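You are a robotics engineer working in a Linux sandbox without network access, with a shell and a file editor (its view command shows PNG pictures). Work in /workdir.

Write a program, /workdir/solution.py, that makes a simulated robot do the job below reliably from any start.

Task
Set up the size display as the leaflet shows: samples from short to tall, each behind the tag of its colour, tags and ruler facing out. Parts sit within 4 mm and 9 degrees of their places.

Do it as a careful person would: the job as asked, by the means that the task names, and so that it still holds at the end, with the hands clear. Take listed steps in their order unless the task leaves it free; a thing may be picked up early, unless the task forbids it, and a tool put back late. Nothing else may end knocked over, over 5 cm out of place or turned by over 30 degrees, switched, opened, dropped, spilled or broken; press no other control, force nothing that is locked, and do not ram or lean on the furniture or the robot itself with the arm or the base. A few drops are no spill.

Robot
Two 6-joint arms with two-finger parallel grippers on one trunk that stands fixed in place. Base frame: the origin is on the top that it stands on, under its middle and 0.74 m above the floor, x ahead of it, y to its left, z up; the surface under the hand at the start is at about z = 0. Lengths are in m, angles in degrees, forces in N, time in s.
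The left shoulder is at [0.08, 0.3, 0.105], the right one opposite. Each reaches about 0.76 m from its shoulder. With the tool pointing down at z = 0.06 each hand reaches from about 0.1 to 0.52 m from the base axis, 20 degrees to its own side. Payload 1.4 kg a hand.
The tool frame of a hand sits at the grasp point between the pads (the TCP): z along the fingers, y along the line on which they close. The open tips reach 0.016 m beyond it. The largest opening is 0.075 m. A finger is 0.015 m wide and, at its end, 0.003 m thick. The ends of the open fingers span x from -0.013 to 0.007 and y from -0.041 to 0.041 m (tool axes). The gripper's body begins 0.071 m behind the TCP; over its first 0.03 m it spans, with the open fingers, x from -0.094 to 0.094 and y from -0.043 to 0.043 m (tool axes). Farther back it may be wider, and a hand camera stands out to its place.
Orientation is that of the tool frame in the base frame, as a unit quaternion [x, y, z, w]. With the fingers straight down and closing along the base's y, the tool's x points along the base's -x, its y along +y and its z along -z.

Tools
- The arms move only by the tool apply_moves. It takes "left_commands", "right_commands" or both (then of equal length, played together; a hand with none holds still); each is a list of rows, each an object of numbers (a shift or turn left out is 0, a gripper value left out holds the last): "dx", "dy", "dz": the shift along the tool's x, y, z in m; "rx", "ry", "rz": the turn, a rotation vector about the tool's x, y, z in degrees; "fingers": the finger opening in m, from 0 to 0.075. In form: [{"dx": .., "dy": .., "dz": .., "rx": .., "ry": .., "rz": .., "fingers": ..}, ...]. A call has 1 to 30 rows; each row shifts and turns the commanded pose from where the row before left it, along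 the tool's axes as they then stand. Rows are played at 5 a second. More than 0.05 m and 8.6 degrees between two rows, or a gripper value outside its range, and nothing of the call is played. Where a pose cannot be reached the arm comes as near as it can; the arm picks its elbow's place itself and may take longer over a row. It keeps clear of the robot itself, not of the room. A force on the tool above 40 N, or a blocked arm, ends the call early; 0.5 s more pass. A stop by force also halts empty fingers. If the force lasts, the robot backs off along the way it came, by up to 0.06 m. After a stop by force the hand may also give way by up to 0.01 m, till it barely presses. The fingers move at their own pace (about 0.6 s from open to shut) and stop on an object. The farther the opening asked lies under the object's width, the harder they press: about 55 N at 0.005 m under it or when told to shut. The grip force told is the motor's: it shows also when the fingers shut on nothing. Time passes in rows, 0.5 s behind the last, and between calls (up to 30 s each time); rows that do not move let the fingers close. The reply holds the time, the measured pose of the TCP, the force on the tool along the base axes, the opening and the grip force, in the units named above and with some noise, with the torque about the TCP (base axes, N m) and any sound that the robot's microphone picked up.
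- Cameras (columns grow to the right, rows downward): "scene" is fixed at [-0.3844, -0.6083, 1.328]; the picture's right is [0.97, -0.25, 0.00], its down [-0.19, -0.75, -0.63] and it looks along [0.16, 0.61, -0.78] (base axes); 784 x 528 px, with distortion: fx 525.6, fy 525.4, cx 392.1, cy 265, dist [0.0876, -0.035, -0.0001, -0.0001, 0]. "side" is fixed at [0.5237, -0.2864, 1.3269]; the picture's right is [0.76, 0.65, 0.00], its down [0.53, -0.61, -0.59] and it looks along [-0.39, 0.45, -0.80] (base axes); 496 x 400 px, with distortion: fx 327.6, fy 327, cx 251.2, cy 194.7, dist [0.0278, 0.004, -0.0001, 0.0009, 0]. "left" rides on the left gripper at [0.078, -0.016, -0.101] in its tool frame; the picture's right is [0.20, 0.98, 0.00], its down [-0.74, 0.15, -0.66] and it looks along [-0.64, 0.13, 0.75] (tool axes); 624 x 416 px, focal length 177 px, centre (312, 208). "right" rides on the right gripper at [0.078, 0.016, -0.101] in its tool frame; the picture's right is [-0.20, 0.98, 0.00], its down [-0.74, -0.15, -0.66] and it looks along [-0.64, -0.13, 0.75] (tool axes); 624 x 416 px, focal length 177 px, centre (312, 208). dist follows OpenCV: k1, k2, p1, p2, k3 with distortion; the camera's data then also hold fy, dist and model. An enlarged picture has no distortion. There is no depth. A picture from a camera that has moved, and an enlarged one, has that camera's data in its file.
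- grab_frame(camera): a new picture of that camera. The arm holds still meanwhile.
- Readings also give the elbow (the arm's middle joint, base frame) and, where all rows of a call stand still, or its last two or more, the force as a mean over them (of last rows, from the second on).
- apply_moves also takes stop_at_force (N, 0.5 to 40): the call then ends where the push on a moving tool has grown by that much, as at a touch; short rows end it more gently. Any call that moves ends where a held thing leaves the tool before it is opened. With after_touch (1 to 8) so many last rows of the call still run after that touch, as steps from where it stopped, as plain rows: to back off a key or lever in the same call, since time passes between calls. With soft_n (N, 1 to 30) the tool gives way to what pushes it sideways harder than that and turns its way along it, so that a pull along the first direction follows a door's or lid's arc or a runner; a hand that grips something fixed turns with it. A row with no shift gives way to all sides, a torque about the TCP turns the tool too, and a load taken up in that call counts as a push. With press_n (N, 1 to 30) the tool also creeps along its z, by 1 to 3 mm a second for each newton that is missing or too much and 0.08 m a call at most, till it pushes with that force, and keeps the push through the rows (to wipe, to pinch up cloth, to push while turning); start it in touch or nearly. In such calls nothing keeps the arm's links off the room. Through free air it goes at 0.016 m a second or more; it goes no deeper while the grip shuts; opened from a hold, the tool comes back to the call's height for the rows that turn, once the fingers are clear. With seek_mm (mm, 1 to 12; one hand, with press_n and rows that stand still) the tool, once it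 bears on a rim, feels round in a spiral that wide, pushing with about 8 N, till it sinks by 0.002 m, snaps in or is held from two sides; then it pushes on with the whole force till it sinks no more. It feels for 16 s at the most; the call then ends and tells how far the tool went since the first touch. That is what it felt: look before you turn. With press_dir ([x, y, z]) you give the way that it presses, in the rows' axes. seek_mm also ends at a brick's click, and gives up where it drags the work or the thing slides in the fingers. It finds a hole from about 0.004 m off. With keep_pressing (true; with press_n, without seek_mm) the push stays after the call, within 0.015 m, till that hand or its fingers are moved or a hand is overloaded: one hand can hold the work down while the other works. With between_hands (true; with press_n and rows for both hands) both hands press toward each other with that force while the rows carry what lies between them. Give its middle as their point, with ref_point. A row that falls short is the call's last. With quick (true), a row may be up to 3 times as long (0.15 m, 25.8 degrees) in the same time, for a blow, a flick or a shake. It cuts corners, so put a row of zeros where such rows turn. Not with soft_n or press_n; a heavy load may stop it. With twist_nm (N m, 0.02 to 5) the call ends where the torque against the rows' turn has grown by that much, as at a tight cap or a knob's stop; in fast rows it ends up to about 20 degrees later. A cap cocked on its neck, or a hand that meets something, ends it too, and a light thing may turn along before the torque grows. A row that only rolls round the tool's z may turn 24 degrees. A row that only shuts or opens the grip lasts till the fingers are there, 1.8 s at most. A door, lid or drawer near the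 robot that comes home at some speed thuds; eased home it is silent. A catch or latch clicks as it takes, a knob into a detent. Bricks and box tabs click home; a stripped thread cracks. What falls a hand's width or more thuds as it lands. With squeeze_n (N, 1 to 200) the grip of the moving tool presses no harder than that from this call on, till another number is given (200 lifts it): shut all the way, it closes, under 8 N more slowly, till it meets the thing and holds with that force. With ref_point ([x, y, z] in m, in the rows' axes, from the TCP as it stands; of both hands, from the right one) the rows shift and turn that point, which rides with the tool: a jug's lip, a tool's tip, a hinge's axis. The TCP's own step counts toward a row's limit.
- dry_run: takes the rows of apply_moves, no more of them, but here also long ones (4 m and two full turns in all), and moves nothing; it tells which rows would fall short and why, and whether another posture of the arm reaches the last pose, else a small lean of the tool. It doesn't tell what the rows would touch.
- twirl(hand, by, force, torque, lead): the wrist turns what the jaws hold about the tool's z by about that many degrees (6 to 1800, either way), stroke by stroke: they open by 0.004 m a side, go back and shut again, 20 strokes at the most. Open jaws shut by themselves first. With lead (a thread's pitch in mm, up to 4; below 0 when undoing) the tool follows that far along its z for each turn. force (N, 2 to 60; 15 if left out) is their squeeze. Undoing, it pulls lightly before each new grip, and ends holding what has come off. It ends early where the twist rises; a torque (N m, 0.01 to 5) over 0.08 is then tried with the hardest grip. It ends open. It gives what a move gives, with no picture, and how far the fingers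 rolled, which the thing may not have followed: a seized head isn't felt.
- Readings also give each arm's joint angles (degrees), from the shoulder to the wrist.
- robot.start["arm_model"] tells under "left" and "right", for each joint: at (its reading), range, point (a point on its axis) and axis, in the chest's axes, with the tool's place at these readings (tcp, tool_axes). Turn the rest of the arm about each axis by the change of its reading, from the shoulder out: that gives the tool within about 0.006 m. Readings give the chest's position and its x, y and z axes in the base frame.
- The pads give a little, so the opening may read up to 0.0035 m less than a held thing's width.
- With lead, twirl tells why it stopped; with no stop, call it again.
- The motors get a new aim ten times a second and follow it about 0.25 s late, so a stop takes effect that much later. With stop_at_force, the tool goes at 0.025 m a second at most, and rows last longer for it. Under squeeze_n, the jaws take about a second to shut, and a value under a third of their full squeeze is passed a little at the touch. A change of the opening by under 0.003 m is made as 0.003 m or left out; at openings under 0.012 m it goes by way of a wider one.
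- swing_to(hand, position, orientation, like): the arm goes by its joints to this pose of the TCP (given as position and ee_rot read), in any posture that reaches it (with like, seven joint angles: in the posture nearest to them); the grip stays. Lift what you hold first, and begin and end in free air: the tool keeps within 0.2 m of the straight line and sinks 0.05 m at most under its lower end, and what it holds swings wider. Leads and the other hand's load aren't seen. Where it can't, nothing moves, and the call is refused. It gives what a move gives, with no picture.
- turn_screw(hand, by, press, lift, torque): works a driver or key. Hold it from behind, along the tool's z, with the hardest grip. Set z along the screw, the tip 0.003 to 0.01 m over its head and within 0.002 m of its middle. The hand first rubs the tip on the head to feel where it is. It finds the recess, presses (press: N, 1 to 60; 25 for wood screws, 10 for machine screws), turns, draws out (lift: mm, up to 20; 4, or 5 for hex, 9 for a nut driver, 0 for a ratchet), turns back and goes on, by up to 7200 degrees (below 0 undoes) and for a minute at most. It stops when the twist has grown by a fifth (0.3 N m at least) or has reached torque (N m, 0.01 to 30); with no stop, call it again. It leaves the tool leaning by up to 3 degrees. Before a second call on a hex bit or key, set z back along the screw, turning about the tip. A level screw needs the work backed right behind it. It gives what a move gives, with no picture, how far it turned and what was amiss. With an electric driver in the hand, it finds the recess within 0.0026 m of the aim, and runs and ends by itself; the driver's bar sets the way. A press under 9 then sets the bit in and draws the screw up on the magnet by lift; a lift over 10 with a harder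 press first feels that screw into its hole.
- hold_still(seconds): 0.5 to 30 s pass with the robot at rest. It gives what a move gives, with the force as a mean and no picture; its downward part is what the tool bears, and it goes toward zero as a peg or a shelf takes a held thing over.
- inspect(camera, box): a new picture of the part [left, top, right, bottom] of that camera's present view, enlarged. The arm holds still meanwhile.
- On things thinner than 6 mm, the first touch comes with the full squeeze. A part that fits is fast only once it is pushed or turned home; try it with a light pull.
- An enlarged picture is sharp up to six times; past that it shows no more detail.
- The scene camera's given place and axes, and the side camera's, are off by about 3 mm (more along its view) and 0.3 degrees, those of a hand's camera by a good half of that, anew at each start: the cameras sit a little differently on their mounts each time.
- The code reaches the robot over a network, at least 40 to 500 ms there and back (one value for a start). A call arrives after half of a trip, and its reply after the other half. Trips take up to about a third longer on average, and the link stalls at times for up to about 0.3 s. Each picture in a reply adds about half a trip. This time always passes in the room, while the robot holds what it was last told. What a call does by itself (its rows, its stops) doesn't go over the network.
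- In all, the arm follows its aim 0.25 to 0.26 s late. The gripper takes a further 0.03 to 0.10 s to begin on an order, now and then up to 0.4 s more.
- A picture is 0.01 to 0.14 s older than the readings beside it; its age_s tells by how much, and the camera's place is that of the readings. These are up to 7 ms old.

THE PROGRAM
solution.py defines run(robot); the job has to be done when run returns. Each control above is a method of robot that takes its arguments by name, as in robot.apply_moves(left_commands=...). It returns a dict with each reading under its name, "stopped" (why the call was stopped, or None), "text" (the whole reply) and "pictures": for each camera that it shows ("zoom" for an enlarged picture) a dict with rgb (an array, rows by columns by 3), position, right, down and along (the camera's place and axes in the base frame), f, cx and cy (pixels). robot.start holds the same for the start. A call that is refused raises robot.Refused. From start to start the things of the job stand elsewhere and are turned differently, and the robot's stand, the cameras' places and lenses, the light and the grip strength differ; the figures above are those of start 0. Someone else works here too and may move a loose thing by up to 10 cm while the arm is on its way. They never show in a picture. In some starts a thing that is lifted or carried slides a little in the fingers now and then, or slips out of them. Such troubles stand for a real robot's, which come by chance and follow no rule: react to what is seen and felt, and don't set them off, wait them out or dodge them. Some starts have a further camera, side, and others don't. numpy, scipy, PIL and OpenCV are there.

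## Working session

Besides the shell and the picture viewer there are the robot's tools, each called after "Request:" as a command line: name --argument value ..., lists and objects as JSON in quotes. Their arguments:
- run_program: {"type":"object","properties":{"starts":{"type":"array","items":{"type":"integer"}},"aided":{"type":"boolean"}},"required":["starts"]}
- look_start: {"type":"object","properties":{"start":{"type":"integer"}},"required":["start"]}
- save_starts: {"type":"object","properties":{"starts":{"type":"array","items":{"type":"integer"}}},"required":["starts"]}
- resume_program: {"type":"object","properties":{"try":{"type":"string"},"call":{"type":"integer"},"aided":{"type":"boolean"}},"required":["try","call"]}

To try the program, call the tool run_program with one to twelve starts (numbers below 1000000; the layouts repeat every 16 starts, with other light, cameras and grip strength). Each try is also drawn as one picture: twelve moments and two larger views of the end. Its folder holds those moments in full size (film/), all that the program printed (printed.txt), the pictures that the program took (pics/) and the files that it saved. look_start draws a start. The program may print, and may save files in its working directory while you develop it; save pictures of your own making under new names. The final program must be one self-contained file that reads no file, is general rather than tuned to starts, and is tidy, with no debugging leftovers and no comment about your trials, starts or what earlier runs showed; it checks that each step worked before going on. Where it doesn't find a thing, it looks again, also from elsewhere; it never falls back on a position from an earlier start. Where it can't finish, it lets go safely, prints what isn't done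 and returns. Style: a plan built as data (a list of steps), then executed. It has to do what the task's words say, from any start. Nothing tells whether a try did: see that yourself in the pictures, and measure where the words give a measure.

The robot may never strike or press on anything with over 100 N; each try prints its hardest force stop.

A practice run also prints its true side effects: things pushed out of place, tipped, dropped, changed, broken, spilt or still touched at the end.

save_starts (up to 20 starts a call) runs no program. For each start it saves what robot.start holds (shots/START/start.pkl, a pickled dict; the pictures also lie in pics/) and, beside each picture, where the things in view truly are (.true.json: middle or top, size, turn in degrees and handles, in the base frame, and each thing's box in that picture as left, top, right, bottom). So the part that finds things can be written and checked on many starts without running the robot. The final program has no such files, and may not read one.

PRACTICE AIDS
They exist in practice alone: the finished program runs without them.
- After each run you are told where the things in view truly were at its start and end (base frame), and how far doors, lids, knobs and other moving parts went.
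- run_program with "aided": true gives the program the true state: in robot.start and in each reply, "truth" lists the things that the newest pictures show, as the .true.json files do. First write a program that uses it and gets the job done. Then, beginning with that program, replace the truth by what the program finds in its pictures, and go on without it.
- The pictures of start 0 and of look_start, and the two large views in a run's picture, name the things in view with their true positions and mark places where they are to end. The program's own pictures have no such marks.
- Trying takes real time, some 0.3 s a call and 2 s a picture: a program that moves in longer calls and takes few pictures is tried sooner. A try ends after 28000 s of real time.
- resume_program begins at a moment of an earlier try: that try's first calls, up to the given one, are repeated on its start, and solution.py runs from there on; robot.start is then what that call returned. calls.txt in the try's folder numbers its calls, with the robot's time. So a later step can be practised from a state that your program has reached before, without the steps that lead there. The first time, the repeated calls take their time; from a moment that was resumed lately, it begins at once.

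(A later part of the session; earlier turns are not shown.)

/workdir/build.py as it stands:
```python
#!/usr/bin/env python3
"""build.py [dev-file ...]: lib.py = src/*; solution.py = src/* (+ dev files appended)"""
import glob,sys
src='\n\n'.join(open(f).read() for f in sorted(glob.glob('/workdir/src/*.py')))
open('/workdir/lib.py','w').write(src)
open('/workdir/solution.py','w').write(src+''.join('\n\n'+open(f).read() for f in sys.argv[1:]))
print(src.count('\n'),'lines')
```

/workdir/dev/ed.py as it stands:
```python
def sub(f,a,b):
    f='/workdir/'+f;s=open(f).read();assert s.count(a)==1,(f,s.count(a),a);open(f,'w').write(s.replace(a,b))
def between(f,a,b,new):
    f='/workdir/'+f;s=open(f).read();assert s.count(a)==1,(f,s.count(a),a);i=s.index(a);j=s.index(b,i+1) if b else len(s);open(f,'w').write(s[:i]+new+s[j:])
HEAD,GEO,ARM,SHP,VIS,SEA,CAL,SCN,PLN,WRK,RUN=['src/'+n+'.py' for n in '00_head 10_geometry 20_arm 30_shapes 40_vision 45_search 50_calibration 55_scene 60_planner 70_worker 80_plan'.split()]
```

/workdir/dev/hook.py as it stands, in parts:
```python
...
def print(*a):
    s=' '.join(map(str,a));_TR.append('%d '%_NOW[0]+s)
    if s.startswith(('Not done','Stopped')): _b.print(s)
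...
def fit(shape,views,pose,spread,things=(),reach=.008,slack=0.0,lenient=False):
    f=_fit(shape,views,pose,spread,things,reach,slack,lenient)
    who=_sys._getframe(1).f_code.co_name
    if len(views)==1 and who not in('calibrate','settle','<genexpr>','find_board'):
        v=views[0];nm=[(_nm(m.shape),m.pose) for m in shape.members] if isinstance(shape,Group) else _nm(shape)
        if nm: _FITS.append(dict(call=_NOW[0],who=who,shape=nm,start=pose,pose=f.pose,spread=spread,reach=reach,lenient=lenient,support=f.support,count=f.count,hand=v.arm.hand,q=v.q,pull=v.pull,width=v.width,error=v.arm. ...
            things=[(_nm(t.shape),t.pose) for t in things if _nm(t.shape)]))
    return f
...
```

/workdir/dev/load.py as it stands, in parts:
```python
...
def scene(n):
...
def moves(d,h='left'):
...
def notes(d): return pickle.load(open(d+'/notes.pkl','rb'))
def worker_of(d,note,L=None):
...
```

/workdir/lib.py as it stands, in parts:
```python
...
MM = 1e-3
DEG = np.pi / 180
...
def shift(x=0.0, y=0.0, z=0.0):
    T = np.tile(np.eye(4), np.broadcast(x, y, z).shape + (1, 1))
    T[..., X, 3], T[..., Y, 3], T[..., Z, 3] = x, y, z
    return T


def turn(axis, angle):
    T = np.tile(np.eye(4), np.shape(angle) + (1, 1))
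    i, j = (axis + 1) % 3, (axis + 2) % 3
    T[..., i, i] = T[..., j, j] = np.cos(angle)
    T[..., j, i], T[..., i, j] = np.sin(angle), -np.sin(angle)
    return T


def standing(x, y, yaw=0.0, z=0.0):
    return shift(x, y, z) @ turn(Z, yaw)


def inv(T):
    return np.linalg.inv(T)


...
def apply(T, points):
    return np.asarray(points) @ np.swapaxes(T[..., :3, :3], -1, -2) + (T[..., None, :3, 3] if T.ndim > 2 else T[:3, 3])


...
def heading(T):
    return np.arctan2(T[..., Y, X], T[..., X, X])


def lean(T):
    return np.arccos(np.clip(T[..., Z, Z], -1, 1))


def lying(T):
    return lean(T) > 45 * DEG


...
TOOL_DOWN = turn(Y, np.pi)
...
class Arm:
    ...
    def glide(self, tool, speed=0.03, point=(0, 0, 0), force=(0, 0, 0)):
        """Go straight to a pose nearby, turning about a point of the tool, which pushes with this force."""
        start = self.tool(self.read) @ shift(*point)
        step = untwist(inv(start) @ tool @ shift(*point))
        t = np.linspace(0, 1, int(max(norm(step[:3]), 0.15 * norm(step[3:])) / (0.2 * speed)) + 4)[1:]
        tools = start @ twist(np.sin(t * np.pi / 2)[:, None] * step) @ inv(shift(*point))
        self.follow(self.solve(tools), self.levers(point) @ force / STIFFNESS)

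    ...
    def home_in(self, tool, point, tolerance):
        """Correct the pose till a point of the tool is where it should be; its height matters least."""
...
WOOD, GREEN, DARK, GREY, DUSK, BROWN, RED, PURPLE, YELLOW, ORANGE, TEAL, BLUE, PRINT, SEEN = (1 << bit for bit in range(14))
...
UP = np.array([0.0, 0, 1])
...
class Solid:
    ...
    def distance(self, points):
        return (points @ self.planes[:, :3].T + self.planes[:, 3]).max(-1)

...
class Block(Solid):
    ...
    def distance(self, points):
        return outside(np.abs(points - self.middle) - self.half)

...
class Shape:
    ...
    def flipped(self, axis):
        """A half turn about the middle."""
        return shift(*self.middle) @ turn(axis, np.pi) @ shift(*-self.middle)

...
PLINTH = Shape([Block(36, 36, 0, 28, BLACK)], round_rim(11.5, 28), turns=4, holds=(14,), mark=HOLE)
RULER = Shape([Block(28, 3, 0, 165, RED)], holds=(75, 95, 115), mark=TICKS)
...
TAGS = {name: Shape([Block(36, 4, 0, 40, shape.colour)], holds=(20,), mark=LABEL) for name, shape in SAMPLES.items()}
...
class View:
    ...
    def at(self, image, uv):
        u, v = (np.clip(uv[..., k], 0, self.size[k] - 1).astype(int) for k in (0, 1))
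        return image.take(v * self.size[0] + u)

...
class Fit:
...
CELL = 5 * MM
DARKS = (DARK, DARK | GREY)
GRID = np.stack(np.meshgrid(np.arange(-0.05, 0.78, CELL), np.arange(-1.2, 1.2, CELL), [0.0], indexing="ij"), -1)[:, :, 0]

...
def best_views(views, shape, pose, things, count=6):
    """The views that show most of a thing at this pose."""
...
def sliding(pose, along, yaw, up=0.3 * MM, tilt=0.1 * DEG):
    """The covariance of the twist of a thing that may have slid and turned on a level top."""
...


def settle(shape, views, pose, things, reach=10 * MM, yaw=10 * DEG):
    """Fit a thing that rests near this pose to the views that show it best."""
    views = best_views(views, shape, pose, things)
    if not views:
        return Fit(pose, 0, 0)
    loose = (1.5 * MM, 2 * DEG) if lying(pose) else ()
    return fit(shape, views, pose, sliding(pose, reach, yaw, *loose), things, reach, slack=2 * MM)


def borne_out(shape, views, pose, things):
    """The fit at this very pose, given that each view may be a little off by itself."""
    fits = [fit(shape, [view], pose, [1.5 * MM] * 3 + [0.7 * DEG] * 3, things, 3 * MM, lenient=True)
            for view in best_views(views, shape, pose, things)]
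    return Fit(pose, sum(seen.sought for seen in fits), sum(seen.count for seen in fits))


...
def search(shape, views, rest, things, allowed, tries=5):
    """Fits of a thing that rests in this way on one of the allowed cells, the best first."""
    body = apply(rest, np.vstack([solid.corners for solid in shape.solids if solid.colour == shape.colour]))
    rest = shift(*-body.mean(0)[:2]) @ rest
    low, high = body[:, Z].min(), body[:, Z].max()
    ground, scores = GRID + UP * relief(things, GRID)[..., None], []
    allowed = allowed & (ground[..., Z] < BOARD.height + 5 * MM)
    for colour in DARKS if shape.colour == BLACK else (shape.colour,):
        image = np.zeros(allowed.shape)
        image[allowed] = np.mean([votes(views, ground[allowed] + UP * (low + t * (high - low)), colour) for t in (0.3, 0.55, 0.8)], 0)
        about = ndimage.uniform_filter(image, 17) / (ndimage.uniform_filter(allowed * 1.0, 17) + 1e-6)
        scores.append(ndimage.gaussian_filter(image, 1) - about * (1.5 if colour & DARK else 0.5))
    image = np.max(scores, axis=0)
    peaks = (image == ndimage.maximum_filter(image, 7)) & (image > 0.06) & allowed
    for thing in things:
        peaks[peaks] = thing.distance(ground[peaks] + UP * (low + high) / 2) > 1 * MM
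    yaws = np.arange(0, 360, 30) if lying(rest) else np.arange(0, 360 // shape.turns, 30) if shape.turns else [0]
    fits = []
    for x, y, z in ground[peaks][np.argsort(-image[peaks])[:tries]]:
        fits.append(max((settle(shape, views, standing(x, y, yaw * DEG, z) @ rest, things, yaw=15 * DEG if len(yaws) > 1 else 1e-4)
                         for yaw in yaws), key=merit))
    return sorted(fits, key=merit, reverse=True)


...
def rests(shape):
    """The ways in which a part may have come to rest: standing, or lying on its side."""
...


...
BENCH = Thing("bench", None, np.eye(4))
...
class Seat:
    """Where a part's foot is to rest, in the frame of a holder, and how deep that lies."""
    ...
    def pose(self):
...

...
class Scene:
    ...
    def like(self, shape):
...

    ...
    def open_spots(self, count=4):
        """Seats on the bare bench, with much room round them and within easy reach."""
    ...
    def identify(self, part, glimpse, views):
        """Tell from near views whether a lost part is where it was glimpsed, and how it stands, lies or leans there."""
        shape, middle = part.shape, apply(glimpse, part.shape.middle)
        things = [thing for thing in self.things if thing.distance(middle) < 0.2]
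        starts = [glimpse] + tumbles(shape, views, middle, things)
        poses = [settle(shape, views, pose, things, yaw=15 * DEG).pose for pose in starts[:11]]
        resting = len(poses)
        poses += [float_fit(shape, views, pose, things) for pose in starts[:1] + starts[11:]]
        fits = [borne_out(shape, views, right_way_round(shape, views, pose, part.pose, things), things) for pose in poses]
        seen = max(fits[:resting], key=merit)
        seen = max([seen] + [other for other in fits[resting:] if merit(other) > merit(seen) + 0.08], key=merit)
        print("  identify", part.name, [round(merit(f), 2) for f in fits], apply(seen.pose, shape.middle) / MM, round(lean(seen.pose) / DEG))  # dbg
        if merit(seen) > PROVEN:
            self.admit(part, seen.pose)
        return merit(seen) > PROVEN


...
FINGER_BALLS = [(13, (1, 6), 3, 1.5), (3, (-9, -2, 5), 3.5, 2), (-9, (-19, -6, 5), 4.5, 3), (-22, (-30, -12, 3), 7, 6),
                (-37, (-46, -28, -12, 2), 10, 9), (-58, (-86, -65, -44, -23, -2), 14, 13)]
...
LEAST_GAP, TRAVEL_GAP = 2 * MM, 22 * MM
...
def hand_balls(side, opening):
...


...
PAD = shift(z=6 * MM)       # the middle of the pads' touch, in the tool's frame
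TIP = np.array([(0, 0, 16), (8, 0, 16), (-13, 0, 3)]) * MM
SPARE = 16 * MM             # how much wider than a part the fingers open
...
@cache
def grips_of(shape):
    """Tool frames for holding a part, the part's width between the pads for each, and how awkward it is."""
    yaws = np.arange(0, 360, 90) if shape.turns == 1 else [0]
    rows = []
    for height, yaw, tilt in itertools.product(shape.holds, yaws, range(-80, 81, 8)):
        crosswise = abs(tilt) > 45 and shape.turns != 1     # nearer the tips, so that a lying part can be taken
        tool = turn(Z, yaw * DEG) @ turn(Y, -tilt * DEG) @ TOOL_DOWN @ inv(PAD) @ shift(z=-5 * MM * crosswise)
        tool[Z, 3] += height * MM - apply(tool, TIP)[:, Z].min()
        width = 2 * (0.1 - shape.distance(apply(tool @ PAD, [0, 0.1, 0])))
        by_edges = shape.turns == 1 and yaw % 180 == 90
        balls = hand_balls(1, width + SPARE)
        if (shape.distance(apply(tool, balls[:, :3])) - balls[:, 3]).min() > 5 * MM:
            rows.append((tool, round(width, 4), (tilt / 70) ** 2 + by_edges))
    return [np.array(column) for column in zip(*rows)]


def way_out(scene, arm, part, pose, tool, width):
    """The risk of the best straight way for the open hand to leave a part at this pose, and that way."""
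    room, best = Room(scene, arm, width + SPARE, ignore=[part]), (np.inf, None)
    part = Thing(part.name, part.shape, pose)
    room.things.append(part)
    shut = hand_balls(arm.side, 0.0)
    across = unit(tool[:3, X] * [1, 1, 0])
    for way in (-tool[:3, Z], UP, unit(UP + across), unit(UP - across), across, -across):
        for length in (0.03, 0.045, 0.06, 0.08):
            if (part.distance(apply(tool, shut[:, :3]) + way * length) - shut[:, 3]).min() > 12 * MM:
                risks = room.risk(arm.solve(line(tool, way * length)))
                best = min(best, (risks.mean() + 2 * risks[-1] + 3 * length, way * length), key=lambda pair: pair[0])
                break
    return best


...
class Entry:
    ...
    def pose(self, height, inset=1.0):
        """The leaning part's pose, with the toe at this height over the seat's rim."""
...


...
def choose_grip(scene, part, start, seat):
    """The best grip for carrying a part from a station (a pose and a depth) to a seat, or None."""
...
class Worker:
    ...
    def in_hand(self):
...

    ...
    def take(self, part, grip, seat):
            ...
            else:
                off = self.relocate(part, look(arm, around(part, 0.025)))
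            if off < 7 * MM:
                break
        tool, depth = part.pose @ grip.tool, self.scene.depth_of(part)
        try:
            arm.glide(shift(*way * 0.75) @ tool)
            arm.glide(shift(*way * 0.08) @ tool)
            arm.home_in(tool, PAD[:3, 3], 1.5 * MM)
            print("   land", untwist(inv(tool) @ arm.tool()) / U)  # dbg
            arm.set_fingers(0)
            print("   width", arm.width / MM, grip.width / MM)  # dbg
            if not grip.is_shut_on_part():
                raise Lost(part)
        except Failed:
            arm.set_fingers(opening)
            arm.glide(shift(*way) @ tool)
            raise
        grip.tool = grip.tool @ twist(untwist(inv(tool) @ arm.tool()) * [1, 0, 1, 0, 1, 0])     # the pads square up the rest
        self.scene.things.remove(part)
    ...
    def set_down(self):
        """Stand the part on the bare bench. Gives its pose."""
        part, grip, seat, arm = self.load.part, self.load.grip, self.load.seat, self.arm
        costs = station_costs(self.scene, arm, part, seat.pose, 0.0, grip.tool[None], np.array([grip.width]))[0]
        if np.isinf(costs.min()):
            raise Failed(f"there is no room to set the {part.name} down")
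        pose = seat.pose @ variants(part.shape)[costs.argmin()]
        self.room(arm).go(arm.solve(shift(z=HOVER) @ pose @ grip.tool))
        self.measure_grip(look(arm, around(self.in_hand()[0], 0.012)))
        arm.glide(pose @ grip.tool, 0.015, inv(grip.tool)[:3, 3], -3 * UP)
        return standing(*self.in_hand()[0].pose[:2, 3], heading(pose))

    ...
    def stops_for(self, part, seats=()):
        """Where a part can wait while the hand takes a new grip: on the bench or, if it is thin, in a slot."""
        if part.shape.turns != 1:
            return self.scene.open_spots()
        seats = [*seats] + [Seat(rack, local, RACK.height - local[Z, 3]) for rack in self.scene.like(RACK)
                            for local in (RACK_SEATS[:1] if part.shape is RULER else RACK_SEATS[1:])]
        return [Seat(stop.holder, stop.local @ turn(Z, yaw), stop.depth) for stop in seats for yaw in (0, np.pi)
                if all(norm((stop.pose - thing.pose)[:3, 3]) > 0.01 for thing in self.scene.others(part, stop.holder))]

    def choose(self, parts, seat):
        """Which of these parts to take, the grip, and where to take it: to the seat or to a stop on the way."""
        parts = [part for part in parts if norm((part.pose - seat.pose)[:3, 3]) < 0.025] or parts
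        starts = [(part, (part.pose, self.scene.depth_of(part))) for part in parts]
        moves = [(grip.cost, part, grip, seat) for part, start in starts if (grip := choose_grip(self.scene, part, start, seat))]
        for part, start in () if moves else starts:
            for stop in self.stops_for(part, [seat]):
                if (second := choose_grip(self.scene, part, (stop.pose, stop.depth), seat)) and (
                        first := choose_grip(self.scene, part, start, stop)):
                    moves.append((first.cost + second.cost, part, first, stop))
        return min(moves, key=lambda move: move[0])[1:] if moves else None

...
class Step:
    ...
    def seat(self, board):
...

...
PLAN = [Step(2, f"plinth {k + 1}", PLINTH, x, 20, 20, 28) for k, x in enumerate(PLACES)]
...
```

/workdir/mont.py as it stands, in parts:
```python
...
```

```bash
cd /workdir/dev; export OMP_NUM_THREADS=1; cat > /tmp/e3.py <<'E'
from ed import *
sub(SEA,"for colour in DARKS if","for colour in (DARK, DARK | GREY) if")
sub(SEA,"DARKS = (DARK, DARK | GREY)\n","")
between(SEA,'def settle(','def borne_out(','''def settle(shape, views, pose, things, reach=10 * MM, yaw=10 * DEG, loose=False):
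    """Fit a thing that rests near this pose to the views that show it best; if loose, its height and lean are less certain."""
    views = best_views(views, shape, pose, things)
    if not views:
        return Fit(pose, 0, 0)
    play = (2.5 * MM, 1.5 * DEG) if loose else ()
    return fit(shape, views, pose, sliding(pose, reach, yaw, *play), things, reach, slack=2 * MM)


''')
sub(SEA,'''things, yaw=15 * DEG if len(yaws) > 1 else 1e-4)
                         for yaw in yaws), key=merit))''','''things,
                                yaw=15 * DEG if len(yaws) > 1 else 1e-4, loose=lying(rest)) for yaw in yaws), key=merit))''')
sub(SCN,"things, yaw=15 * DEG).pose for","things, yaw=15 * DEG, loose=True).pose for")
between(PLN,'@cache\ndef grips_of','def way_out(','''def shifted_grips(shape, tool, tilt, by_edges):
    """Other places for a grip, for a part that is hard to get at."""
    if by_edges and abs(tilt) > 35:     # with the fingertips just clear of a top on which it lies flat
        balls, side = hand_balls(1, 0.0)[:2 * len(FINGER_BALLS[0][1])], np.sign(tool[Y, Z])
        beyond = (side * apply(tool, balls[:, :3])[:, Y] + balls[:, 3]).max() - shape.solids[0].half[Y]
        return [shift(y=-side * (beyond + LEAST_GAP + 1 * MM)) @ tool]
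    if shape.turns == 1 and not by_edges and abs(tilt) < 60:
        return [shift(x * MM, 0, 4 * MM) @ tool for x in (-8, 0, 8)]
    return [shape.flipped(Y) @ tool] if shape is PLINTH and abs(tilt) > 35 else []


@cache
def grips_of(shape):
    """Tool frames for holding a part, the part's width between the pads for each, and how awkward it is."""
    yaws = np.arange(0, 360, 90) if shape.turns == 1 else [0]
    rows = []
    for height, yaw, tilt in itertools.product(shape.holds, yaws, range(-80, 81, 8)):
        crosswise = abs(tilt) > 35 and shape.turns != 1     # nearer the tips, so that a lying part can be taken
        tool = turn(Z, yaw * DEG) @ turn(Y, -tilt * DEG) @ TOOL_DOWN @ inv(PAD) @ shift(z=-5 * MM * crosswise)
        tool[Z, 3] += height * MM - apply(tool, TIP)[:, Z].min()
        width = 2 * (0.1 - shape.distance(apply(tool @ PAD, [0, 0.1, 0])))
        by_edges = shape.turns == 1 and yaw % 180 == 90
        balls = hand_balls(1, width + SPARE)
        for place in [tool] + shifted_grips(shape, tool, tilt, by_edges):
            if (shape.distance(apply(place, balls[:, :3])) - balls[:, 3]).min() > 5 * MM:
                rows.append((place, round(width, 4), (tilt / 70) ** 2 + by_edges + 2 * (place is not tool)))
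    return [np.array(column) for column in zip(*rows)]


''')
sub(PLN,"crosswise = abs(tilt) > 35 and","crosswise = abs(tilt) > 45 and")
sub(PLN,"if shape is PLINTH and abs(tilt) > 35 else","if shape is PLINTH and abs(tilt) > 25 else")
sub(WRK,'''            arm.home_in(tool, PAD[:3, 3], 1.5 * MM)
''','''            arm.home_in(tool, PAD[:3, 3], 1.5 * MM)
            if part.shape.turns == 1 and lying(part.pose):      # the fingertips come down on the top that it lies on
                arm.glide(shift(z=-5 * MM) @ tool, 0.015, PAD[:3, 3], -1 * UP)
''')
sub(WRK,'''"""Stand the part on the bare bench. Gives its pose."""''','''"""Put the part on the bare bench. Gives its pose."""''')
sub(WRK,"return standing(*self.in_hand()[0].pose[:2, 3], heading(pose))","return shift(*(self.in_hand()[0].pose - pose)[:2, 3]) @ pose")
sub(WRK,'''        if part.shape.turns != 1:
            return self.scene.open_spots()
''','''        if part.shape.turns != 1:
            ways = [np.eye(4)]
            if part.shape is PLINTH and lean(part.pose) > 110 * DEG:     # it has to be turned over in two goes
                ways = turn(Z, np.arange(8) * np.pi / 4) @ rests(PLINTH)[1]
            return [Seat(BENCH, spot.local @ way, 0.0) for spot in self.scene.open_spots() for way in ways]
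''')
between(WRK,'''                if (second := choose_grip''','''        return min(moves''','''                if first := choose_grip(self.scene, part, start, stop):
                    second = choose_grip(self.scene, part, (stop.pose, stop.depth), seat)
                    if second or lean(stop.pose) < lean(part.pose) - 45 * DEG:
                        moves.append((first.cost + (second.cost if second else 100), part, first, stop))
''')
E
PYTHONPATH=. python3 /tmp/e3.py; cd ..; python3 build.py dev/hook.py; cd dev; cat > t_115.py <<'E'
from load import *
import time
d='/workdir/runs/023_start115';N=notes(d);w=worker_of(d,N[8]);S=w.scene
part=S.like(TAGS['pill capsule'])[0];step=[s for s in PLAN if s.shape is part.shape][0];seat=step.seat(S.board);arm=w.arms[0]
t=time.time();m=w.choose([part],seat);print(len(grips_of(part.shape)[0]),len(grips_of(RULER)[0]),len(grips_of(PLINTH)[0]),time.time()-t)
if m: print(m[1].cost,m[1].tool,m[2] is seat,m[2].local[:3,3])
E
python3 t_115.py
```

```text
2093 lines
198 530 35 4.324665307998657
6.477028054720566 [[-0.848  0.    -0.53   0.011]
 [ 0.     1.     0.     0.   ]
 [ 0.53   0.    -0.848  0.038]
 [ 0.     0.     0.     1.   ]] False [0.021 0.    0.012]
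```

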